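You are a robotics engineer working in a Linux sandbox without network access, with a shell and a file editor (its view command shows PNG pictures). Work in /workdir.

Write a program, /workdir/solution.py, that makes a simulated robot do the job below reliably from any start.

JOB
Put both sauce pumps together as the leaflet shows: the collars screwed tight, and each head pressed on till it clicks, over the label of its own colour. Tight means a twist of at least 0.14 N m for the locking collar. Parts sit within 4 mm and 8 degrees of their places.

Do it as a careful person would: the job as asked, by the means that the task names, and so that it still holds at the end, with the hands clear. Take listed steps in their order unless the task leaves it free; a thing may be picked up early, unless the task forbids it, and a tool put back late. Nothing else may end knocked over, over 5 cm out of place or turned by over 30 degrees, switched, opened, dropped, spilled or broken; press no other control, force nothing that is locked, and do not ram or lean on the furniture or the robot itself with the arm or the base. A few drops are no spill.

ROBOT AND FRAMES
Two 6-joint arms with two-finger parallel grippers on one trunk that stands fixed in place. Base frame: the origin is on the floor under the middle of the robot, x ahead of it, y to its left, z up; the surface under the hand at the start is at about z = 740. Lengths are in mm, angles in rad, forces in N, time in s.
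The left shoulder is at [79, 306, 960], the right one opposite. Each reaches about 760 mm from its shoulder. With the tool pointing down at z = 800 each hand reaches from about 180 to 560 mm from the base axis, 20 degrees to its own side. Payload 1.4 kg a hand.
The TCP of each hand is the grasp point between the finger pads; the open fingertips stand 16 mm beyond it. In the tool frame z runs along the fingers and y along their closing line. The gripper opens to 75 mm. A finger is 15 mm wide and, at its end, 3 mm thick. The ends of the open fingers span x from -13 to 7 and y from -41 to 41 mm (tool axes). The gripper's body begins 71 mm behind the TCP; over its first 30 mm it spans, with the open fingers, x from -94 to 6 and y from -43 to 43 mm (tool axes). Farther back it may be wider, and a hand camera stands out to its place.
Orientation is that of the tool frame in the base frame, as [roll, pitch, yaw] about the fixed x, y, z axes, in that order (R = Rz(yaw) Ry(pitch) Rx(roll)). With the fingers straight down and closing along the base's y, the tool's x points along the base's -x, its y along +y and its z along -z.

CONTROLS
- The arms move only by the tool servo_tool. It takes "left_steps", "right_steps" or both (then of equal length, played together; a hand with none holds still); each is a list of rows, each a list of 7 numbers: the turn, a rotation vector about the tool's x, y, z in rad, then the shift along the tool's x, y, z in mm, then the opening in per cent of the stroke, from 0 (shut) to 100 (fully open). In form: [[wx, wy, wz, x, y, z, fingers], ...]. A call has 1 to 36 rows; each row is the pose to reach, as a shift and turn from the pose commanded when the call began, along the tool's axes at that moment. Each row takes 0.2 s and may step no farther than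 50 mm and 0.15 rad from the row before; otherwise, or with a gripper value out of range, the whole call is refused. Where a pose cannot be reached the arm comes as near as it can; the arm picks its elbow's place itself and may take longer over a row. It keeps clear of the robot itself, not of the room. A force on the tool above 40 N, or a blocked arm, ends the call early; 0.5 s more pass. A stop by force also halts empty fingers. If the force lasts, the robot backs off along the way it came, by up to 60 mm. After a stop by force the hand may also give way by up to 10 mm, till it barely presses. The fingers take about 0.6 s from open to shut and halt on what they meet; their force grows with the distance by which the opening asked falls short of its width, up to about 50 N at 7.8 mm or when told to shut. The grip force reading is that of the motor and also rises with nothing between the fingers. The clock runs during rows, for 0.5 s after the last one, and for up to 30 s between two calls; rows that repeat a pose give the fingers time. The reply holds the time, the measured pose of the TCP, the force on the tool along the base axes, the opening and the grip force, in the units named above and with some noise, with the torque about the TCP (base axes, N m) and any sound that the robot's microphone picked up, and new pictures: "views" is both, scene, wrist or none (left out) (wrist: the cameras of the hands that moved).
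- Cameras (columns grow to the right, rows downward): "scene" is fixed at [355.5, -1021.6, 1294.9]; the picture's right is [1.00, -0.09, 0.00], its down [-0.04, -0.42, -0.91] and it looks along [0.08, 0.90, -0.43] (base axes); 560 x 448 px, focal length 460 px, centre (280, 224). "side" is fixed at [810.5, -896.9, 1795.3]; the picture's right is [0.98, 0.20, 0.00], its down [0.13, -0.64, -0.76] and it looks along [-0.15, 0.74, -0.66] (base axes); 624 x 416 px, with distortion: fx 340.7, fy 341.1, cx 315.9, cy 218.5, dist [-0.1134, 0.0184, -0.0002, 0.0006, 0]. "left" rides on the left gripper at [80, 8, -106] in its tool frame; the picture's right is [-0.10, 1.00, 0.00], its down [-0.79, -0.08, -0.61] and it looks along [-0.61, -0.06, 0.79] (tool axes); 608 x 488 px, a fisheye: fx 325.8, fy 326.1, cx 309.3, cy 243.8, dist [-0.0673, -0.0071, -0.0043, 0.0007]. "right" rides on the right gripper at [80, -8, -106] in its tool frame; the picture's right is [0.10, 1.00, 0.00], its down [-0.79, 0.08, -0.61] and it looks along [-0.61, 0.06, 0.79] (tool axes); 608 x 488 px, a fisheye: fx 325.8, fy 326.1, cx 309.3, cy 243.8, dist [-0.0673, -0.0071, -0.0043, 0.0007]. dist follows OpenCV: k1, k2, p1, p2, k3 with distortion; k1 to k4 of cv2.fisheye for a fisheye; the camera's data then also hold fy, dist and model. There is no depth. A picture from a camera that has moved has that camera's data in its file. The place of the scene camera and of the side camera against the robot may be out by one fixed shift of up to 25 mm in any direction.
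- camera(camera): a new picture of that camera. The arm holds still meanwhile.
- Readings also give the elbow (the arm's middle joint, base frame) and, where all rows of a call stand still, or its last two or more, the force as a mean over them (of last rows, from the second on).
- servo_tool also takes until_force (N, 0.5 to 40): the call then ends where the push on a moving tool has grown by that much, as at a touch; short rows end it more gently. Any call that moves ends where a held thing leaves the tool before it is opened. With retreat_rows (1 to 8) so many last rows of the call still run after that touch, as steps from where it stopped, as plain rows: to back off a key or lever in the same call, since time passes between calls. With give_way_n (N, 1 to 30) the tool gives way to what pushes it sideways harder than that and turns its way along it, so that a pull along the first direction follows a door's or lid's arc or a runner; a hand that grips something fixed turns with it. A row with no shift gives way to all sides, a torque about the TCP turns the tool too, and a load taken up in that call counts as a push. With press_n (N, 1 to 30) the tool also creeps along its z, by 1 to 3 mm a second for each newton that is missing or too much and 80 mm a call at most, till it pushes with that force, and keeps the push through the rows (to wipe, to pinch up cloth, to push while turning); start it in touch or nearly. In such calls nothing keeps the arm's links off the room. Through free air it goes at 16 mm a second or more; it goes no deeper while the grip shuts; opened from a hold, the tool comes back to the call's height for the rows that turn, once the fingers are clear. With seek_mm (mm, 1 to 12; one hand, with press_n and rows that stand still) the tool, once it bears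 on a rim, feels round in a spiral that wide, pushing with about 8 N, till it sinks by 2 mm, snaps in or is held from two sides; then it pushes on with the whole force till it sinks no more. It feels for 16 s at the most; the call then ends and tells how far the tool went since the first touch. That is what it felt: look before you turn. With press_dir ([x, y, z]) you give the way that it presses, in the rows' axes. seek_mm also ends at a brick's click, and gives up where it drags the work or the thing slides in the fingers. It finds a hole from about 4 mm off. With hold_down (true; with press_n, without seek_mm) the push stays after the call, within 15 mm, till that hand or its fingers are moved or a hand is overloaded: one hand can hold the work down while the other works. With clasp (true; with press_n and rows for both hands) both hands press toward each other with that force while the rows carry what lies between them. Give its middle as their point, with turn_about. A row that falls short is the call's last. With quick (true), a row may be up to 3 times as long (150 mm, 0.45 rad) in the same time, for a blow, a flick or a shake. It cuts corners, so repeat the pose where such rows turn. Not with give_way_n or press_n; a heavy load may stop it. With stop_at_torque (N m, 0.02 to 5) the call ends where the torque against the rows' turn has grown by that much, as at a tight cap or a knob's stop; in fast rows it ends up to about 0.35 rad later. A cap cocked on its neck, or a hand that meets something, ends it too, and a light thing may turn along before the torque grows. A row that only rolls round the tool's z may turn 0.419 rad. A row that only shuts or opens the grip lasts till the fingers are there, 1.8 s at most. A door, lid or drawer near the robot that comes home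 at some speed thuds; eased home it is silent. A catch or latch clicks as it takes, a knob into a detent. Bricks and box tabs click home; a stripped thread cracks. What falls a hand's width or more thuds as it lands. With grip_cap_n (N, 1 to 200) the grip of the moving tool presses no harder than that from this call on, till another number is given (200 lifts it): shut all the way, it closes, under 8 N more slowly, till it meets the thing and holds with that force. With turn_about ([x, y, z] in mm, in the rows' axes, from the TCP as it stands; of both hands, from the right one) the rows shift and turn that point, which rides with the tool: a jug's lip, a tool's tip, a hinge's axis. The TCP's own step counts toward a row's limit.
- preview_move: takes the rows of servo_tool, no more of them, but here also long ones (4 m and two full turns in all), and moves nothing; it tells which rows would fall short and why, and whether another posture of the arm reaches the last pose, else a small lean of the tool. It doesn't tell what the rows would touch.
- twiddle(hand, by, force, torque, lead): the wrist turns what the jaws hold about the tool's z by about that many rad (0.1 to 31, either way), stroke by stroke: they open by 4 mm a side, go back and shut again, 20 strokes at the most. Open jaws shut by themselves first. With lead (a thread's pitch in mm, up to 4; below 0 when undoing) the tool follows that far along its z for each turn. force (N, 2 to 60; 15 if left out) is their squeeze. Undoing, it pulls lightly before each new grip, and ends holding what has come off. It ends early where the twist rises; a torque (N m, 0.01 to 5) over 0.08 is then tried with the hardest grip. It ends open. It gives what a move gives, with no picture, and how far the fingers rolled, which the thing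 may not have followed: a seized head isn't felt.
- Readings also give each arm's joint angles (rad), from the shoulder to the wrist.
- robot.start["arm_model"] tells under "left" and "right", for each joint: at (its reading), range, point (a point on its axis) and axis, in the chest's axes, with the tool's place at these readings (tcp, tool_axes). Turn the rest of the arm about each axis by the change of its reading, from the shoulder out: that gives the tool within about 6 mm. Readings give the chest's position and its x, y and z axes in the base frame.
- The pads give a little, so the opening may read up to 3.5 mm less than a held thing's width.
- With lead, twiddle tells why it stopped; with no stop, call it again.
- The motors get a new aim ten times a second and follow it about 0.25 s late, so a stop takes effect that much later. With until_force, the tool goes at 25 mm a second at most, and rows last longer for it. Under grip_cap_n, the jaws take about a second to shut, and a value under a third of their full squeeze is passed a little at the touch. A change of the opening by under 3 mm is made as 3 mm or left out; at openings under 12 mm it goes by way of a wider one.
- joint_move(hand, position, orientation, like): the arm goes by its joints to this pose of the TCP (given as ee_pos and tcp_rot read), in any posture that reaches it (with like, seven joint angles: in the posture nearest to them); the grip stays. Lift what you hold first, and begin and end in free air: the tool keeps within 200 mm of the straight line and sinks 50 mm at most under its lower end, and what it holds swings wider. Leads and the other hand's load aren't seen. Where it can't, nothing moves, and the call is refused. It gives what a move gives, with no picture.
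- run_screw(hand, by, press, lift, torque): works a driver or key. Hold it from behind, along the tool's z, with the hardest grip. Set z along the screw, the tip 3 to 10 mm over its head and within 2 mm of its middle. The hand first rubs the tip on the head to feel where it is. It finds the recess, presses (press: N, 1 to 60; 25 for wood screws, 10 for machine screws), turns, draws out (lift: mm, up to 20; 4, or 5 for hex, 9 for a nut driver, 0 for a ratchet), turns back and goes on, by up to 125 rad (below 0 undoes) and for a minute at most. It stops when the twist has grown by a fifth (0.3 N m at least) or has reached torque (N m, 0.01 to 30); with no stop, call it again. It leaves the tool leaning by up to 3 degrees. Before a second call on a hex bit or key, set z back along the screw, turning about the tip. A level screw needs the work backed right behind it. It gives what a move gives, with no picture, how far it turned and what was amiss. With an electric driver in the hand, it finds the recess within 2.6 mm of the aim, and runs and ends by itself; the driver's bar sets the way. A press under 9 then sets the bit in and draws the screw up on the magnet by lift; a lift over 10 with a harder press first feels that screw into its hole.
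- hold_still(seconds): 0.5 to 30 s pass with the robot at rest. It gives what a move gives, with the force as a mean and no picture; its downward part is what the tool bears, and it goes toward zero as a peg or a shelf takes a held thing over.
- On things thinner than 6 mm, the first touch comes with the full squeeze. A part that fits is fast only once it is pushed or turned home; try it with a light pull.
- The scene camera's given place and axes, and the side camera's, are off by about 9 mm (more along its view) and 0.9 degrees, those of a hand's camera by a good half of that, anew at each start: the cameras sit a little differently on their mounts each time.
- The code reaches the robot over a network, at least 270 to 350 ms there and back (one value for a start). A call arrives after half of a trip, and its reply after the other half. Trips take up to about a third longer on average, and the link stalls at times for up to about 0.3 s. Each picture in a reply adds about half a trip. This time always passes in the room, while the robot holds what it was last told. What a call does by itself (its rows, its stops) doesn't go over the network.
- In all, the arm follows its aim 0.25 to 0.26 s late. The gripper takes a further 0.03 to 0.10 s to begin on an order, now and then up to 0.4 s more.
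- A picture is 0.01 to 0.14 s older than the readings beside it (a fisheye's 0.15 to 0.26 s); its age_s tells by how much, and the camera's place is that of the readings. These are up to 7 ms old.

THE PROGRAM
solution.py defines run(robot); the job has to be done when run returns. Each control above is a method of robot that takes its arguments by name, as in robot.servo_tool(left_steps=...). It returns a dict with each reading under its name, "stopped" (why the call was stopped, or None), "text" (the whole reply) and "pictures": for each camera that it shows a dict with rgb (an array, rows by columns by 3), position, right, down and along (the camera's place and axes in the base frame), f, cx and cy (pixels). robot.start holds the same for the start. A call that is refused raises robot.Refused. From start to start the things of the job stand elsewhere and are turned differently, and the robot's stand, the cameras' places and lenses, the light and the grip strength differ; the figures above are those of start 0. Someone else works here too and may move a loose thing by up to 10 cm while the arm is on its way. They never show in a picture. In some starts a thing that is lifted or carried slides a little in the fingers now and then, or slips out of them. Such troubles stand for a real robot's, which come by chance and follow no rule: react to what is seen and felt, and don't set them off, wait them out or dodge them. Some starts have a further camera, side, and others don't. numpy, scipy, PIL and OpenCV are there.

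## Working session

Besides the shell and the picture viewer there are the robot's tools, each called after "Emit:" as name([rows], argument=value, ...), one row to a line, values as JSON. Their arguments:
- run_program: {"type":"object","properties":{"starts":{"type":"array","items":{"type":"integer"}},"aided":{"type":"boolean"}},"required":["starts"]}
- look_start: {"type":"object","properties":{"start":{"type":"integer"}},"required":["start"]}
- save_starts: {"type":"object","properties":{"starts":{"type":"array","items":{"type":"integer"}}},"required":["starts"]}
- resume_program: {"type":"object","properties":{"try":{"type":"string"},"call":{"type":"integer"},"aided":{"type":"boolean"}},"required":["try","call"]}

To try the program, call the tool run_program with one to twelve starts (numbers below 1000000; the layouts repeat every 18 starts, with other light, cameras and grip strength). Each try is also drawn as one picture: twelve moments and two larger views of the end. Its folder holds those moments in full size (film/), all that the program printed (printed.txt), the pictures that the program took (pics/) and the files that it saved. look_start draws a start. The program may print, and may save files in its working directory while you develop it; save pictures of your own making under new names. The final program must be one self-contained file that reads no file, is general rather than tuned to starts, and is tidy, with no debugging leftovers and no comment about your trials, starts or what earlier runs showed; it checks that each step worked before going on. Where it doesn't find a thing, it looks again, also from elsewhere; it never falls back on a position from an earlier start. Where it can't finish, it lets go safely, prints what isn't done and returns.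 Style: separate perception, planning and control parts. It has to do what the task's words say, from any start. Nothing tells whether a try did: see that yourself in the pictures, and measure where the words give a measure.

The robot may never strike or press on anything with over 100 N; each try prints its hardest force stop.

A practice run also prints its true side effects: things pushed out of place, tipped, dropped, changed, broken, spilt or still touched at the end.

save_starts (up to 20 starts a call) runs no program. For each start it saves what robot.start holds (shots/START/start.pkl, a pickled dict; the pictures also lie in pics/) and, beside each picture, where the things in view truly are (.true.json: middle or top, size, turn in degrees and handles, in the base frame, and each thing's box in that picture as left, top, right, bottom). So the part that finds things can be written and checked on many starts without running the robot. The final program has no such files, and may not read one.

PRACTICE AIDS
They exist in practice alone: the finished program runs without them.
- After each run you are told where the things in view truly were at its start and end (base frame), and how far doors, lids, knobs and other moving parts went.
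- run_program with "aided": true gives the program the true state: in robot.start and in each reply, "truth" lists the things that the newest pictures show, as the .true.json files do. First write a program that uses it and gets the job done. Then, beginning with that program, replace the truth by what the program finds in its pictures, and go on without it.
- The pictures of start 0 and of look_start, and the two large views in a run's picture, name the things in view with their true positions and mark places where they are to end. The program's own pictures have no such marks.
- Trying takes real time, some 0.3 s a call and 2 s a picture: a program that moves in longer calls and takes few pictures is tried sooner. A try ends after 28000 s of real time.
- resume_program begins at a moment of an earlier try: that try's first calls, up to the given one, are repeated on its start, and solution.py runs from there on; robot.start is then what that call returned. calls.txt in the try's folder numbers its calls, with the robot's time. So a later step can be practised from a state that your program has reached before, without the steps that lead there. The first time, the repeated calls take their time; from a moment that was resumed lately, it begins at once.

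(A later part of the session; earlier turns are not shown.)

```bash
cd /workdir && ls src dev runs && wc -l src/*.py && cat src/a_geometry.py src/b_arm.py
```

```text
dev:
ba.pkl
baH.pkl
base.py
build.sh
cam.py
dims.py
ed.py
fing.pkl
kin.py
lib.py
lib2.py
lib3.py
models.py
old
plot.py
rect.py
rel.pkl
t1.py
t10.py
t11.py
t12.py
t13.py
t14.py
t15.py
t16.py
t17.py
t18.py
t19.py
t2.py
t20.py
t21.py
t22.py
t23.py
t24.py
t25.py
t26.py
t27.py
t28.py
t29.py
t3.py
t4.py
t5.py
t6.py
t7.py
t8.py
t9.py
truth.py
views0.pkl
views1.pkl
vw.py
x_a.py
x_cal.py
x_creep.py
x_harness.py
x_survey.py

runs:
002_start0
003_start0
004_start0
005_start8
006_start0
006_start5
007_start0
008_start0
008_start15
008_start4
009_start1
009_start10
009_start3
009_start7
010_start0
011_start0
011_start1
011_start2
011_start3
011_start4
011_start5
011_start6
011_start7
011_start8
012_start0
013_start0
014_start0
015_start0
016_start0
017_start0
018_start0
019_start0

src:
a_geometry.py
b_arm.py
c_shapes.py
d_view.py
e_scene.py
f_finder.py
g_plan.py
h_grips.py
i_hand.py
j_eyes.py
k_fitter.py
l_job.py
   176 src/a_geometry.py
   121 src/b_arm.py
   227 src/c_shapes.py
   221 src/d_view.py
   282 src/e_scene.py
   239 src/f_finder.py
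   162 src/g_plan.py
   130 src/h_grips.py
   205 src/i_hand.py
    89 src/j_eyes.py
   167 src/k_fitter.py
    31 src/l_job.py
  2050 total
"""Puts two sauce pumps together as their leaflet shows, with two soft arms and their hand cameras."""

import itertools
from collections import namedtuple

import cv2
import numpy as np
from scipy import ndimage
from scipy.linalg import block_diag
from scipy.spatial import ConvexHull

# ======================================================================
# Geometry (mm, rad; poses are 4 x 4 matrices)
# ======================================================================

EX, EY, EZ = np.eye(3)
FINGERS_DOWN = np.diag([-1.0, 1.0, -1.0])


def unit(v):
    v = np.asarray(v, float)
    return v / (np.linalg.norm(v, axis=-1, keepdims=True) + 1e-12)


def wrap(angle, period=2 * np.pi):
    return (angle + period / 2) % period - period / 2


def rotation(vector):
    return cv2.Rodrigues(np.asarray(vector, float))[0]


def rotation_vector(matrix):
    axis = np.array([matrix[2, 1] - matrix[1, 2], matrix[0, 2] - matrix[2, 0], matrix[1, 0] - matrix[0, 1]]) / 2
    sine, cosine = np.linalg.norm(axis), (np.trace(matrix) - 1) / 2
    if cosine < -0.99:
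        return cv2.Rodrigues(np.ascontiguousarray(matrix))[0].ravel()
    return axis * (np.arctan2(sine, cosine) / sine if sine > 1e-9 else 1.0)


def pose(position=(0, 0, 0), turn=None):
    result = np.eye(4)
    result[:3, 3] = position
    if turn is not None:
        result[:3, :3] = turn
    return result


def upright(x, y, z, yaw=0.0):
    return pose((x, y, z), rotation(EZ * yaw))


def inverse(p):
    return pose(-p[:3, :3].T @ p[:3, 3], p[:3, :3].T)


def apply(p, points):
    return np.asarray(points, float) @ p[:3, :3].T + p[:3, 3]


def nudged(p, twist):
    """The pose shifted by twist[:3] and turned about its own origin by twist[3:]."""
    return pose(p[:3, 3] + twist[:3], rotation(twist[3:]) @ p[:3, :3])


def difference(p, reference):
    """The twist that nudges reference to p."""
    return np.r_[p[:3, 3] - reference[:3, 3], rotation_vector(p[:3, :3] @ reference[:3, :3].T)]


def shifted(p, shift):
    return pose(p[:3, 3] + shift, p[:3, :3])


def yaw_of(p):
    return np.arctan2(p[1, 0] - p[0, 1], p[0, 0] + p[1, 1])


def tilt_of(p):
    return np.arccos(np.clip(p[2, 2], -1, 1))


def cross_matrix(v):
    return np.array([[0, -v[2], v[1]], [v[2], 0, -v[0]], [-v[1], v[0], 0]])


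def about(point):
    """Turns a twist about the base frame's origin into the same twist about a point."""
    return np.block([[np.eye(3), -cross_matrix(point)], [np.zeros((3, 3)), np.eye(3)]])


class Solid:
    """A convex body round some points: its half-spaces, and points along its edges."""

    def __init__(self, points, spacing=5.0):
        self.points = np.asarray(points, float)
        hull = ConvexHull(self.points)
        self.planes = np.unique(hull.equations.round(4), axis=0)
        self.middle = (self.points.min(0) + self.points.max(0)) / 2
        self.radius = np.linalg.norm(self.points - self.middle, axis=1).max()
        lines = []
        for face, neighbours in enumerate(hull.neighbors):
            for corner, other in enumerate(neighbours):
                if other > face and hull.equations[face, :3] @ hull.equations[other, :3] < 0.999:
                    start, end = self.points[np.delete(hull.simplices[face], corner)]
                    lines.append(np.linspace(start, end, 2 + int(np.linalg.norm(end - start) / spacing)))
        self.outline = np.unique(np.vstack(lines).round(2), axis=0)

    def distance(self, points):
        """A lower bound of the distance to each point, negative inside."""
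        return (points @ self.planes[:, :3].T + self.planes[:, 3]).max(-1)

    def hides(self, eye, points, margin):
        """Whether the body, grown by margin, stands between the eye and each point."""
        start = self.planes[:, :3] @ eye + self.planes[:, 3] - margin
        rate = (points - eye) @ self.planes[:, :3].T + 1e-9
        crossing = -start / rate
        enter = np.where(rate < 0, crossing, 0).max(1)
        leave = np.where(rate > 0, crossing, 1).min(1)
        return enter < np.minimum(leave, 1)


def block(low, high, spacing=5.0):
    return Solid(list(itertools.product(*zip(low, high))), spacing)


def drum(radius, bottom, top, frame=np.eye(4), top_radius=None, spacing=8.0):
    angles = np.arange(16) * np.pi / 8
    rings = ((radius, bottom), (top_radius or radius, top))
    return Solid(apply(frame, [(r * np.cos(a), r * np.sin(a), z) for r, z in rings for a in angles]), spacing)


class Bulk:
    """Solids at their places; each piece is (solid, pose)."""

    def __init__(self, pieces=()):
        self.pieces = list(pieces)
        self.middles = np.array([apply(place, solid.middle) for solid, place in self.pieces]).reshape(-1, 3)
        self.radii = np.array([solid.radius for solid, _ in self.pieces])

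    def __add__(self, other):
        return Bulk(self.pieces + other.pieces)

    def lowest(self):
        return min((solid.points @ place[2, :3]).min() + place[2, 3] for solid, place in self.pieces)

    def corners(self):
        return np.vstack([apply(place, solid.points) for solid, place in self.pieces])

    def gap(self, other, enough):
        """The distance to another bulk (negative where they overlap), but no more than enough."""
        apart = np.linalg.norm(self.middles[:, None] - other.middles, axis=2) - self.radii[:, None] - other.radii
        for i, k in np.argwhere(apart < enough):
            (first, first_place), (second, second_place) = self.pieces[i], other.pieces[k]
            forth = inverse(second_place) @ first_place
            back = inverse(forth)
            if max(second.distance(apply(forth, first.middle)) - first.radius,
                   first.distance(apply(back, second.middle)) - second.radius) < enough:
                enough = min(enough, second.distance(apply(forth, first.outline)).min(),
                             first.distance(apply(back, second.outline)).min())
        return enough

    def hides(self, eye, points, margin):
        """Whether any of it stands between the eye and each point."""
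        hidden = np.zeros(len(points), bool)
        if not self.pieces:
            return hidden
        sight, to_middles = points - eye, self.middles - eye
        lengths = (sight * sight).sum(1)[:, None]
        products = sight @ to_middles.T
        along = np.clip(products / lengths, 0, 1)
        near = along * (along * lengths - 2 * products) + (to_middles ** 2).sum(1) < (self.radii + abs(margin)) ** 2
        for k in np.flatnonzero(near.any(0)):
            solid, back, asked = self.pieces[k][0], inverse(self.pieces[k][1]), near[:, k] & ~hidden
            hidden[asked] = solid.hides(apply(back, eye), apply(back, points[asked]), margin)
        return hidden


# ======================================================================
# The arms' geometry
# ======================================================================

SQUARE_POSTURE = np.array([0, 0, 1, 1, 1, 0]) * np.pi / 2


def swing(axis, point, angle):
    """The motion of a turn about a line."""
    turn = rotation(axis * angle)
    return pose(point - turn @ point, turn)


class Kinematics:
    """An arm as it is built: a turning base, three joints in one upright plane, and two at the wrist."""

    def __init__(self, model, chest):
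        self.indices = [i for i, axis in enumerate(model["axis"]) if any(axis)]
        self.first_joints = np.array(model["at"])[self.indices]
        self.range = np.array(model["range"])[self.indices]
        self.zero = self.first_joints
        self.points = np.array(model["point"])[self.indices] + chest
        self.axes = unit(np.array(model["axis"])[self.indices])
        self.zero_tool = pose(np.add(model["tcp"], chest), np.array(model["tool_axes"]).T)
        tool, self.points, axes = self.forward(SQUARE_POSTURE)
        self.zero, self.axes, self.zero_tool = SQUARE_POSTURE, axes.round(), pose(tool[:3, 3], tool[:3, :3].round())
        self.points[:, 1] = self.points[0, 1]
        self.points[4:] = (self.points[5, 0], self.points[0, 1], self.points[4, 2])
        self.base = self.points[0]
        self.wrist = apply(inverse(self.zero_tool), self.points[5])

    def forward(self, joints):
        """The tool's pose, and a point on each joint's axis with the axis."""
        motion, points, axes = np.eye(4), [], []
        for axis, point, angle in zip(self.axes, self.points, joints - self.zero):
            points.append(motion[:3, :3] @ point + motion[:3, 3])
            axes.append(motion[:3, :3] @ axis)
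            motion = motion @ swing(axis, point, angle)
        return motion @ self.zero_tool, np.array(points), np.array(axes)

    def tool(self, joints):
        return self.forward(joints)[0]

    def jacobian(self, joints, point):
        """The twist about a point for a turn of each joint."""
        _, points, axes = self.forward(joints)
        return np.vstack([np.cross(axes, point - points).T, axes.T])

    def gravity(self, joints):
        """Roughly the torque (N m) that the arm's own weight puts on each joint."""
        tool, points, axes = self.forward(joints)
        centres = np.array([points[0], (points[1] + points[2]) / 2, (points[2] + points[3]) / 2, points[4], points[5],
                            apply(tool, (-44, 0, -90))])
        weights = np.triu(np.tile([0, 1.2, 0.9, 0.45, 0.4, 0.7], (6, 1))) * 9.81e-3
        moments = weights @ centres - weights.sum(1)[:, None] * points
        return axes[:, 1] * moments[:, 0] - axes[:, 0] * moments[:, 1]

    def solve(self, tools):
        """The joints for one tool pose or many; NaN where the arm is too short."""
        tools = np.asarray(tools)
        wrist = tools[..., :3, :3] @ self.wrist + tools[..., :3, 3]
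        out, across = wrist[..., 0] - self.base[0], wrist[..., 1] - self.base[1]
        yaw = np.arctan2(across, out)
        turn = tools[..., :3, :3] @ self.zero_tool[:3, :3].T
        cos, sin = np.cos(yaw)[..., None], np.sin(yaw)[..., None]
        ahead, aside = cos * turn[..., 0, :] + sin * turn[..., 1, :], cos * turn[..., 1, :] - sin * turn[..., 0, :]
        pitch = np.arctan2(ahead[..., 2], turn[..., 2, 2])
        lean, roll = np.arcsin(np.clip(-aside[..., 2], -1, 1)), np.arctan2(aside[..., 0], aside[..., 1])
        shoulder, elbow, knuckle, hinge = self.points[1:5, 2] + 1j * (self.points[1:5, 0] - self.base[0])
        upper, fore = elbow - shoulder, knuckle - elbow
        goal = wrist[..., 2] + 1j * np.hypot(out, across) - (hinge - knuckle) * np.exp(1j * pitch) - shoulder
        cosine = (abs(goal) ** 2 - abs(upper) ** 2 - abs(fore) ** 2) / (2 * abs(upper) * abs(fore))
        bend = np.arccos(np.where(abs(cosine) < 1, cosine, np.nan)) - np.angle(fore / upper)
        lift = np.angle(goal) - np.angle(upper + fore * np.exp(1j * np.nan_to_num(bend)))
        angles = np.stack([yaw, lift, bend, pitch - lift - bend, lean, roll], -1)
        return self.zero + angles * self.axes.sum(1)

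    def leeway(self, joints):
        """How far (rad) the joints are from their ends and the arm from being stretched; negative if beyond."""
        ends = np.minimum(joints - self.range[:, 0], self.range[:, 1] - joints).min(-1)
        return np.nan_to_num(np.minimum(ends, (joints[..., 2] - 0.45) / 2), nan=-1)


def finger_piece(*sections):
    """A piece of a finger in tool axes, its pad at y = 0; a section is (z, the x of its back, its thickness)."""
    return Solid([(x, y, z) for z, back, thickness in sections for x in (back, 7) for y in (0, thickness)], 3.0)


FINGER = (finger_piece((16, -6.5, 2.6), (-9, -28, 7.2)), finger_piece((-9, -28, 7.2), (-50, -65, 24), (-71, -85, 25)))
PAD = np.array([-1.0, 0, 10])
FINGERTIP_CORNERS = np.array([(7, 0, 16), (-6.5, 0, 16), (-28, 0, -9)])
PALM = (block((-95, -46, -101), (8, 46, -64), 8.0), drum(33, -205, -101, pose((-44, 0, 0)), spacing=16.0))
CAMERA_BODY = block((-17, -17, -22), (17, 17, 3))
CAMERA_STALK = block((0, -12, -124), (75, 12, -108), 8.0)
LINK = drum(44, -30, 285, spacing=25.0)
KNUCKLE = drum(44, -40, 100, spacing=20.0)
WRIST_MOTOR = drum(36, 0, 108, spacing=20.0)
OTHER_FINGER = tuple(Solid(piece.points * (1, -1, 1), 3.0) for piece in FINGER)
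FULL_OPENING = 75.0


def gripper_bulk(tool, opening):
    one, other = (tool @ pose((0, sign * opening / 2, 0)) for sign in (1, -1))
    return Bulk([(piece, one) for piece in FINGER] + [(piece, other) for piece in OTHER_FINGER]
                + [(piece, tool) for piece in PALM])


def pointing(origin, direction):
    """A pose whose z runs along a direction."""
    z = unit(direction)
    x = unit(np.cross(EY if abs(z[1]) < 0.9 else EX, z))
    return pose(origin, np.array([x, np.cross(z, x), z]).T)


def link_bulk(points, axes):
    """The arm from its shoulder to its wrist."""
    forward = axes[4] * np.sign(axes[4] @ np.cross(axes[3], points[3] - points[4]))
    return Bulk([(LINK, pointing(points[1], points[2] - points[1])), (LINK, pointing(points[2], points[3] - points[2])),
                 (KNUCKLE, pointing(points[3], points[4] - points[3])), (WRIST_MOTOR, pointing(points[4], forward))])
```

```bash
cd /workdir && cat src/c_shapes.py src/d_view.py
```

```text
# ======================================================================
# Perception: what the things look like
# ======================================================================

ANY, DARK, LIGHT, RED, YELLOW, CREAM, SEAM, WIRE = range(8)


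def rounded_rectangle(half_x, half_y, radius=0.0, middle=(0, 0)):
    """Corner points, anticlockwise."""
    corners = []
    for k, (sx, sy) in enumerate(((1, 1), (-1, 1), (-1, -1), (1, -1))):
        for a in (k + np.linspace(0, 1, 4 if radius > 6 else 2 if radius else 1)) * np.pi / 2:
            corners.append((sx * (half_x - radius) + radius * np.cos(a), sy * (half_y - radius) + radius * np.sin(a)))
    return np.array(corners) + middle


class Shape:
    """The edges that a thing shows and the solids with which it hides others; origin at its foot.

    An edge point is a row of: place, tangent, the normals of the two faces that meet there,
    the way out of the thing, the contrast to expect (cue), and the length that it stands for.
    """

    def __init__(self, spacing=2.5):
        self.spacing = spacing
        self.rows = []
        self.cones = []
        self.solids = []

    def edge(self, start, end, face, other_face, cue, out=None):
        start, end = np.asarray(start, float), np.asarray(end, float)
        length = np.linalg.norm(end - start)
        count = max(1, round(length / self.spacing))
        out = unit(np.add(face, other_face)) if out is None else out
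        for k in range(count):
            place = start + (end - start) * (k + 0.5) / count
            self.rows.append(np.r_[place, (end - start) / length, face, other_face, out, cue, length / count])

    def rim(self, outline, z, cue, face=EZ, hole=False, painted=False):
        """A level edge round an outline."""
        for a, b in zip(outline, np.roll(outline, -1, 0)):
            side = unit([b[1] - a[1], a[0] - b[0], 0]) * (-1 if hole else 1)
            self.edge((*a, z), (*b, z), face, 0 * side if painted else side, cue, side if painted else None)

    def prism(self, outline, bottom, top, cue, foot=True, top_outline=None, top_cue=None):
        top_outline = outline if top_outline is None else top_outline
        self.rim(top_outline, top, cue if top_cue is None else top_cue)
        if foot:
            self.rim(outline, bottom, cue, -EZ)
        sides = [unit([b[1] - a[1], a[0] - b[0], 0]) for a, b in zip(outline, np.roll(outline, -1, 0))]
        for k, (low, high) in enumerate(zip(outline, top_outline)):
            self.edge((*low, bottom), (*high, top), sides[k - 1], sides[k], cue)
        self.solids.append(Solid([(*corner, bottom) for corner in outline] + [(*corner, top) for corner in top_outline]))

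    def ring(self, radius, z, cue, face=(0, 1), other_face=(1, 0), frame=np.eye(4)):
        """A circular edge; the faces' normals are given as (outward, upward)."""
        count = max(16, round(2 * np.pi * radius / self.spacing * 1.3))
        for a in np.arange(count) * 2 * np.pi / count:
            radial = frame[:3, :3] @ (np.cos(a), np.sin(a), 0)
            first, second = (f[0] * radial + f[1] * frame[:3, 2] for f in (face, other_face))
            self.rows.append(np.r_[frame[:3, 3] + radius * radial + z * frame[:3, 2], np.cross(frame[:3, 2], radial),
                                   first, second, unit(first + second), cue, 2 * np.pi * radius / count])

    def turned(self, radius, bottom, top, cue, top_radius=None, frame=np.eye(4), ends=(True, True)):
        """A cylinder or cone."""
        top_radius = top_radius or radius
        wall = unit([top - bottom, radius - top_radius])
        self.cones.append((frame, radius, top_radius, bottom, top, wall, cue))
        self.solids.append(drum(radius, bottom, top, frame, top_radius))
        if ends[0]:
            self.ring(radius, bottom, cue, (0, -1), wall, frame)
        if ends[1]:
            self.ring(top_radius, top, cue, (0, 1), wall, frame)

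    def seen_from(self, eye):
        """Place, tangent, way out, cue and length of the edge points that face the eye."""
        if isinstance(self.rows, list):
            self.rows = np.array(self.rows).reshape(-1, 17)
        sight = unit(eye - self.rows[:, :3])
        first, second = (sight * self.rows[:, 6:9]).sum(1), (sight * self.rows[:, 9:12]).sum(1)
        rows = self.rows[:, [0, 1, 2, 3, 4, 5, 12, 13, 14, 15, 16]]
        crease = (first > 0) & (second > 0)
        rows[crease & (rows[:, 9] < SEAM), 9] = ANY
        rows[crease, 10] *= 0.5
        parts = [rows[(np.maximum(first, second) > 0.03) & ~(crease & (np.minimum(first, second) < 0.2))]]
        for frame, radius, top_radius, bottom, top, wall, cue in self.cones:
            x, y, z = apply(inverse(frame), eye)
            cosine = (radius - wall[1] / wall[0] * (z - bottom)) / (np.hypot(x, y) + 1e-9)
            if abs(cosine) > 0.95:
                continue
            count = max(1, round((top - bottom) / self.spacing))
            for a in np.arctan2(y, x) + np.arccos(cosine) * np.array([1, -1]):
                radial = np.array([np.cos(a), np.sin(a), 0])
                start, end = apply(frame, [radius * radial + bottom * EZ, top_radius * radial + top * EZ])
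                places = start + np.outer((np.arange(count) + 0.5) / count, end - start)
                rest = np.r_[unit(end - start), frame[:3, :3] @ radial, cue, (top - bottom) / count]
                parts.append(np.c_[places, np.tile(rest, (count, 1))])
        return np.vstack(parts)

    def bulk(self, place):
        return Bulk((solid, place) for solid in self.solids)


TABLE = 740.0
TRAY_FLOOR = 4.0
TRAY_HALF = np.array([130.5, 161.9])
CUPS = {"piston": (12, 5, 14.0), "spring": (85, 60, 14.0), "barrel": (12, 100, 17.7)}
BAY_X = {"yellow": -52.3, "red": 52.3}


def stand_shape():
    shape = Shape(5)
    shape.prism(rounded_rectangle(105, 65), 0, 50, SEAM, foot=False)
    for x in BAY_X.values():
        shape.rim(rounded_rectangle(30.6, 44.6, 0, (x, 0)), 50, SEAM, hole=True)
    shape.spacing = 2.5
    for x, cue in ((BAY_X["yellow"], YELLOW), (BAY_X["red"], RED)):
        shape.rim(rounded_rectangle(42, 6.75, 0, (x, -55.4)), 50.2, cue, painted=True)
        label = rounded_rectangle(41.8, 15.8, 0, (x, 27.4))
        for a, b in zip(label, np.roll(label, -1, 0)):
            shape.edge((a[0], -65.2, a[1]), (b[0], -65.2, b[1]), -EY, 0 * EY, cue, unit([b[1] - a[1], 0, a[0] - b[0]]))
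    return shape


def tray_shape(sign):
    """The left tray (sign 1) or its mirror image."""
    shape = Shape(6)
    outline = rounded_rectangle(*TRAY_HALF, 15.4)
    shape.rim(outline, 12.15, DARK)
    shape.rim(outline, 1, DARK, -EZ)
    for axis, end in itertools.product((0, 1), (1, -1)):
        low, high = np.r_[-TRAY_HALF, 0], np.r_[TRAY_HALF, 12]
        low[axis], high[axis] = sorted(end * (TRAY_HALF[axis] - np.array([0, 8])))
        shape.solids.append(block(low, high, 8.0))
    shape.spacing = 2.5
    for x, y, radius in CUPS.values():
        shape.turned(radius, TRAY_FLOOR, 15.7, ANY, frame=pose((sign * x, y, 0)))
    return shape


def jar_shape():
    shape = Shape(4)
    shape.prism(rounded_rectangle(29, 43, 2.7), 0, 105, ANY)
    shape.rim(rounded_rectangle(26.4, 40.4), 105, LIGHT, hole=True)
    return shape


def lid_shape():
    shape = Shape(3)
    shape.prism(rounded_rectangle(24.6, 38.7), 0, 6, DARK, top_outline=rounded_rectangle(25.8, 39.8))
    shape.prism(rounded_rectangle(29, 43), 6, 14, DARK, top_cue=ANY)
    shape.ring(13.4, 14, ANY, (0, 1), (-1, 0))
    for sign in (1, -1):
        shape.prism(rounded_rectangle(16, 3, 0, (0, sign * 22)), 14, 21, ANY,
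                    top_outline=rounded_rectangle(16, 2, 0, (0, sign * 23)))
    return shape


def barrel_shape():
    shape = Shape(2.5)
    shape.turned(13, 0, 80, ANY, ends=(True, False))
    shape.prism(rounded_rectangle(18, 18), 80, 87.7, ANY)
    shape.turned(13.1, 87.7, 110, ANY, ends=(False, True))
    shape.ring(10.9, 110, ANY, (0, 1), (-1, 0))
    return shape


def spring_shape():
    shape = Shape(3)
    shape.turned(8.8, 0, 60, WIRE)
    return shape


def piston_shape():
    shape = Shape(2)
    shape.turned(9.8, 0, 20, CREAM)
    shape.turned(6.05, 20, 76.7, CREAM, ends=(False, True))
    shape.turned(4.6, 76.7, 87.8, CREAM, ends=(False, True))
    return shape


def collar_shape():
    shape = Shape(2)
    shape.turned(18.9, 0, 16, DARK, ends=(True, False))
    shape.ring(18.9, 16, ANY)
    shape.ring(7, 16, ANY, (0, 1), (-1, 0))
    return shape


def head_shape(cue):
    """Its spout points along -y."""
    shape = Shape(2)
    shape.turned(14.8, 0, 23.6, cue, ends=(True, False))
    shape.ring(14.8, 23.6, cue, unit([1, 1]), (1, 0))
    shape.turned(14.8, 23.6, 28, cue, 10.9, ends=(False, True))
    root, bend, tip = np.array([(0, 0, 19.3), (0, -49.7, 19.3), (0, -55.5, 9.75)])
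    shape.turned(3.85, 15, 49.7, cue, frame=pointing(root, bend - root), ends=(False, False))
    shape.turned(3.85, 2, np.linalg.norm(tip - bend), cue, frame=pointing(bend, tip - bend), ends=(False, True))
    return shape


def fingers_shape(opening):
    """The fingers' outline as their own camera sees it, in tool axes."""
    lines = [(EY, [(7, 2.7, 14.5), (7, 7.2, -9), (7, 13, -25), (7, 21.6, -45)]), (EZ, [(5.2, 0.3, 16.1), (5.2, 2, 16.1)])]
    if opening > 20:
        lines.append((-EY, [(-7.6, 0, 14), (-23.5, 0.4, -3.8), (-45.3, 2, -28)]))
    shape = Shape(1.5)
    for (out, corners), mirror in itertools.product(lines, ((1, 1, 1), (1, -1, 1))):
        corners = (np.array(corners) + EY * opening / 2) * mirror
        for start, end in zip(corners, corners[1:]):
            shape.edge(start, end, EX, 0 * EX, ANY, out * mirror)
    return shape


# folds: how many turns about its axis leave it the same (0: it is round).
Kind = namedtuple("Kind", "name shape height folds")
STAND = Kind("stand", stand_shape(), 50, 1)
TRAYS = {"left": Kind("left tray", tray_shape(1), 12, 1), "right": Kind("right tray", tray_shape(-1), 12, 1)}
JAR = Kind("jar", jar_shape(), 105, 2)
LID = Kind("lid", lid_shape(), 21, 2)
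BARREL = Kind("barrel", barrel_shape(), 110, 4)
SPRING = Kind("spring", spring_shape(), 60, 0)
PISTON = Kind("piston", piston_shape(), 88, 0)
COLLAR = Kind("collar", collar_shape(), 16, 0)
HEADS = {"red": Kind("red head", head_shape(RED), 28, 1), "yellow": Kind("yellow head", head_shape(YELLOW), 28, 1)}


# ======================================================================
# Perception: pictures and the edges in them
# ======================================================================

BRIGHTNESS = np.array([1, 1, 1, 0]) / 3
# By cue: the mix of log colours and texture that rises on the way out of the thing, and the slope of a clear edge.
CUE_MIX = np.array([BRIGHTNESS, BRIGHTNESS, -BRIGHTNESS, (-0.9, 1.15, -0.25, 0), (0.15, -0.95, 0.8, 0), (-0.5, -0.5, 1, 0),
                    BRIGHTNESS, (0, 0, 0, -1)], np.float32)
CUE_SLOPE = np.array([0.04, 0.05, 0.04, 0.06, 0.06, 0.025, 0.04, 0.012])
UNSIGNED = (ANY, SEAM)
PROFILE_STEP = 0.5
WAYS = np.array([np.cos(np.arange(16) * np.pi / 8), np.sin(np.arange(16) * np.pi / 8)], np.float32)


class View:
    """A picture of a hand camera, with the readings that go with it."""

    def __init__(self, picture, side, stances):
        self.side, self.stances = side, stances
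        self.rgb = np.asarray(picture["rgb"])
        self.focal = np.array([picture["f"], picture.get("fy", picture["f"])])
        self.centre = np.array([picture["cx"], picture["cy"]])
        self.distortion = np.asarray(picture["dist"], float)
        colours = np.log(self.rgb.astype(np.float32) + 25)
        grey = colours.mean(-1)
        detail = cv2.GaussianBlur(grey, (0, 0), 0.7) - cv2.GaussianBlur(grey, (0, 0), 2.5)
        self.channels = np.dstack([colours, cv2.GaussianBlur(np.minimum(np.abs(detail), 0.15), (0, 0), 2.0)])
        self.camera = pose(picture["position"], np.array([picture[k] for k in ("right", "down", "along")]).T)
        self.cover = Bulk()

    def _stretch(self, angle):
        square = angle * angle
        k = self.distortion
        return 1 + square * (k[0] + square * (k[1] + square * (k[2] + square * k[3])))

    def project(self, points):
        local = (np.asarray(points, float) - self.camera[:3, 3]) @ self.camera[:3, :3]
        off = np.hypot(local[..., 0], local[..., 1]) + 1e-9
        angle = np.minimum(np.arctan2(off, local[..., 2]), 1.4)
        return self.centre + self.focal * local[..., :2] * (angle * self._stretch(angle) / off)[..., None]

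    def rays(self, pixels):
        flat = (np.asarray(pixels, float) - self.centre) / self.focal
        off = np.linalg.norm(flat, axis=-1) + 1e-9
        angle = off
        for _ in range(8):
            angle = np.minimum(off / self._stretch(angle), 1.4)
        local = np.concatenate([flat * (np.sin(angle) / off)[..., None], np.cos(angle)[..., None]], -1)
        return local @ self.camera[:3, :3].T

    def on_level(self, pixels, z):
        """Where the pixels' rays meet the level plane at z."""
        rays = self.rays(pixels)
        return self.camera[:3, 3] + rays * ((z - self.camera[2, 3]) / np.minimum(rays[..., 2:], -0.02))

    def in_frame(self, pixels, border=4):
        size = np.array(self.rgb.shape[1::-1])
        inside = ((pixels > border) & (pixels < size - 1 - border)).all(-1)
        return inside & (np.linalg.norm((pixels - self.centre) / self.focal, axis=-1) < 0.93)

    def pixel_rates(self, points):
        """How each point's pixel moves with the point: n x 2 x 3."""
        return np.stack([self.project(points + d / 2) - self.project(points - d / 2) for d in np.eye(3)], -1)

    def sample(self, image, pixels):
        grid = pixels.astype(np.float32)
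        return cv2.remap(image, grid[..., 0], grid[..., 1], cv2.INTER_LINEAR, borderMode=cv2.BORDER_REPLICATE)

    def edge_profiles(self, pixels, normals, cues, reach):
        """The edge strength (1: clear) along each normal, from -reach to reach pixels."""
        pad = 6
        count = int(np.ceil(reach / PROFILE_STEP))
        steps = np.arange(-count - pad, count + pad + 1) * PROFILE_STEP
        line = pixels[:, None] + normals[:, None] * steps[:, None]
        along = (normals[:, ::-1] * (1, -1))[:, None]
        values = sum(self.sample(self.channels, line + along * k) for k in (-1.2, 0, 1.2)) / 3
        if (cues == WIRE).any():
            strip = np.array([self.sample(self.channels, line + along * k) for k in np.arange(-8, 8.1, 1.6)]) @ BRIGHTNESS
            values[..., 3] = np.minimum(np.abs(np.diff(strip, 2, axis=0)), 0.2).mean(0)
        slope = ndimage.gaussian_filter1d(values, 1.4, axis=1, order=1) / PROFILE_STEP
        bend = ndimage.gaussian_filter1d(values[..., :3], 2.0, axis=1, order=2, truncate=6) / PROFILE_STEP ** 2
        signed = np.maximum(np.einsum("nkc,nc->nk", slope, CUE_MIX[cues]), 0)
        unsigned = np.sqrt((slope[..., :3] ** 2 + 2.5 * (cues == SEAM)[:, None, None] * bend ** 2).mean(-1))
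        strength = np.where(np.isin(cues, UNSIGNED)[:, None], unsigned, signed) / CUE_SLOPE[cues][:, None]
        return steps[pad:-pad], strength[:, pad:-pad]

    def nearest_edges(self, pixels, normals, cues, reach):
        """How far out the best edge within reach lies from each pixel, and how clear it is (0 to 1)."""
        steps, strength = self.edge_profiles(pixels, normals, cues, reach + 0.5)
        inner = strength[:, 1:-1]
        peaks = (inner >= strength[:, :-2]) & (inner > strength[:, 2:])
        merit = peaks * np.sqrt(inner) * np.exp(-0.5 * (steps[1:-1] / (0.6 * reach)) ** 2)
        best = merit.argmax(1) + 1
        before, peak, after = (strength[np.arange(len(best)), best + k] for k in (-1, 0, 1))
        offsets = steps[best] + PROFILE_STEP * np.clip(0.5 * (before - after) / (before - 2 * peak + after - 1e-9), -1, 1)
        return offsets, (merit.max(1) > 0) * peak ** 2 / (peak ** 2 + 0.5)


def oriented_edges(channels, cue):
    """Edge strength (0 to 1) for each of sixteen ways of the normal."""
    level = cv2.GaussianBlur(channels @ CUE_MIX[cue], (0, 0), 0.7)
    slope = np.dstack([cv2.Sobel(level, cv2.CV_32F, *order) / 8 for order in ((1, 0), (0, 1))])
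    size = np.linalg.norm(slope, axis=-1, keepdims=True) + np.float32(1e-6)
    agreement = ((slope / size).reshape(-1, 2) @ WAYS).reshape(*level.shape, 16)
    if cue in UNSIGNED:
        agreement = np.abs(agreement)
    return np.maximum(5 * agreement - 4, 0) * (size ** 2 / (size ** 2 + np.float32(0.6 * CUE_SLOPE[cue]) ** 2))


def spread_out(maps, halve=False):
    maps = cv2.dilate(maps, np.ones((3, 3), np.uint8))
    return np.ascontiguousarray(maps[::2, ::2]) if halve else cv2.GaussianBlur(maps, (0, 0), 0.9)


def way_of(normals):
    return np.rint(np.arctan2(normals[:, 1], normals[:, 0]) * 8 / np.pi).astype(int) % 16


class Outline:
    """The edge points of a shape that a view should show, and how they move with the shape's twist."""

    def __init__(self, view, shape, place, cover):
        eye = view.camera[:3, 3]
        rows = shape.seen_from(apply(inverse(place), eye))
        points = apply(place, rows[:, :3])
        shown = np.flatnonzero(view.in_frame(view.project(points)))
        shown = shown[~shape.bulk(place).hides(eye, points[shown], -0.4)]
        shown = shown[~cover.hides(eye, points[shown], 1.2)]
        self.view, self.rows, self.cues = view, rows[shown], rows[shown, 9].astype(int)
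        self.share = rows[shown, 10].sum() / rows[:, 10].sum()
        self.move_to(place)

    def move_to(self, place):
        levers, tangents, outs = (self.rows[:, k:k + 3] @ place[:3, :3].T for k in (0, 3, 6))
        self.pixels = self.view.project(levers + place[:3, 3])
        rates = self.view.pixel_rates(levers + place[:3, 3])
        tangents, outs = (np.einsum("nij,nj->ni", rates, v) for v in (tangents, outs))
        normals = unit(tangents[:, ::-1] * (1, -1))
        self.normals = normals * np.where((normals * outs).sum(1) < 0, -1, 1)[:, None]
        self.weights = np.minimum(1, np.linalg.norm(tangents, axis=1) * self.rows[:, 10] / 5)
        self.rates = np.concatenate([rates, np.cross(levers[:, None], rates)], -1)
        self.normal_rates = np.einsum("ni,nij->nj", self.normals, self.rates)

    def doubt(self, covariance):
        """How many pixels the edges may be off."""
        return np.sqrt(np.percentile(((self.normal_rates @ covariance) * self.normal_rates).sum(1), 80))

    def search(self, covariance):
        """The twist that lays the outline best on the picture's edges, by a swarm of guesses from coarse to fine."""
        chance = np.random.default_rng(0)
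        doubt = self.doubt(covariance)
        top_level = int(np.clip(np.log2(doubt / 1.5), 0, 3))
        some = chance.permutation(len(self.pixels))[:260]
        root = np.linalg.cholesky(covariance + np.eye(6) * 1e-10)
        rates, ways, cues = self.rates[some] @ root, way_of(self.normals[some]), self.cues[some]
        weights = self.weights[some] * np.where(cues == ANY, 1, 1.5)
        low = np.maximum(self.pixels.min(0) - 3.5 * doubt - 6, 0).astype(int)
        high = (self.pixels.max(0) + 3.5 * doubt + 6).astype(int)
        crop = self.view.channels[low[1]:high[1], low[0]:high[0]]
        pyramids = {cue: [oriented_edges(crop, cue)] for cue in set(cues)}
        for pyramid, _ in itertools.product(pyramids.values(), range(top_level)):
            pyramid.append(spread_out(pyramid[-1], halve=True))
        count = 300 * (1 + top_level)
        guesses = chance.normal(size=(count * (2 + top_level), 6)) * 1.2
        guesses[0] = 0
        firmness = np.einsum("nij,nik->jk", rates, rates) / len(rates)
        for level in range(top_level, -1, -1):
            maps = {cue: spread_out(pyramid[level]) for cue, pyramid in pyramids.items()}
            for narrow in (1.6, 1.0, 0.6):
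                moved = (guesses @ rates.reshape(-1, 6).T).reshape(len(guesses), -1, 2) + self.pixels[some] - low
                cells = np.rint(moved / 2 ** level).astype(np.int32)
                scores = -0.003 * (guesses ** 2).sum(1)
                for cue, strengths in maps.items():
                    of_cue = cues == cue
                    across = cells[:, of_cue, 0].clip(0, strengths.shape[1] - 1)
                    down = cells[:, of_cue, 1].clip(0, strengths.shape[0] - 1)
                    scores += strengths[down, across, ways[of_cue]] @ weights[of_cue] / weights.sum()
                best = guesses[np.argsort(-scores)[:20]]
                scatter = np.linalg.cholesky(np.linalg.inv(6 * firmness / (narrow * 2 ** level) ** 2 + 5 * np.eye(6)))
                guesses = np.vstack([best, best[chance.integers(0, 20, count)] + chance.normal(size=(count, 6)) @ scatter.T])
        return root @ best[0]


# The twist that fits best, what the picture tells of it (as information matrix and vector),
# the share of the expected edges that were found, and how much edge was expected.
Fit = namedtuple("Fit", "twist information evidence quality extent")
NO_FIT = Fit(np.zeros(6), np.zeros((6, 6)), np.zeros(6), 0.0, 0.0)
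PIXEL_NOISE = 0.6
EDGE_BIAS = 0.3


def fit_shape(view, shape, place, covariance, cover):
    """Fits a shape that is expected at a place, within the covariance of its twist."""
    outline = Outline(view, shape, place, cover)
    twist = np.zeros(6)
    for least in (1.3, 8.0):
        if outline.weights.sum() > 6 and outline.doubt(covariance) > least:
            twist = twist + outline.search(covariance / (1 if least < 2 else 16))
            outline = Outline(view, shape, nudged(place, twist), cover)
    if outline.weights.sum() <= 6:
        return NO_FIT
    prior = block_diag(np.linalg.inv(covariance + np.diag([1e-4] * 3 + [1e-8] * 3)), EDGE_BIAS ** -2)
    for reach in (3.0, 2.2, 1.8):
        offsets, clearness = view.nearest_edges(outline.pixels, outline.normals, outline.cues, reach)
        rates = np.c_[outline.normal_rates, np.where(outline.cues == WIRE, 3, 1)]
        misses = offsets
        offsets = offsets + rates[:, :6] @ twist
        for _ in range(3):
            weights = outline.weights * clearness / (1 + (misses / (0.33 * reach * rates[:, 6] ** 0.5)) ** 2)
            weighted = rates.T * weights / PIXEL_NOISE ** 2
            information, evidence = weighted @ rates, weighted @ offsets
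            solution = np.linalg.solve(information + prior, evidence)
            misses = offsets - rates @ solution
        twist = solution[:6]
        outline.move_to(nudged(place, twist))
    of_bias = information[:6, 6] / (information[6, 6] + prior[6, 6])
    found = outline.weights @ (clearness * (np.abs(misses) < rates[:, 6] ** 0.5)) / outline.weights.sum()
    return Fit(twist, information[:6, :6] - np.outer(of_bias, information[6, :6]), evidence[:6] - of_bias * evidence[6],
               found, outline.weights.sum())
```

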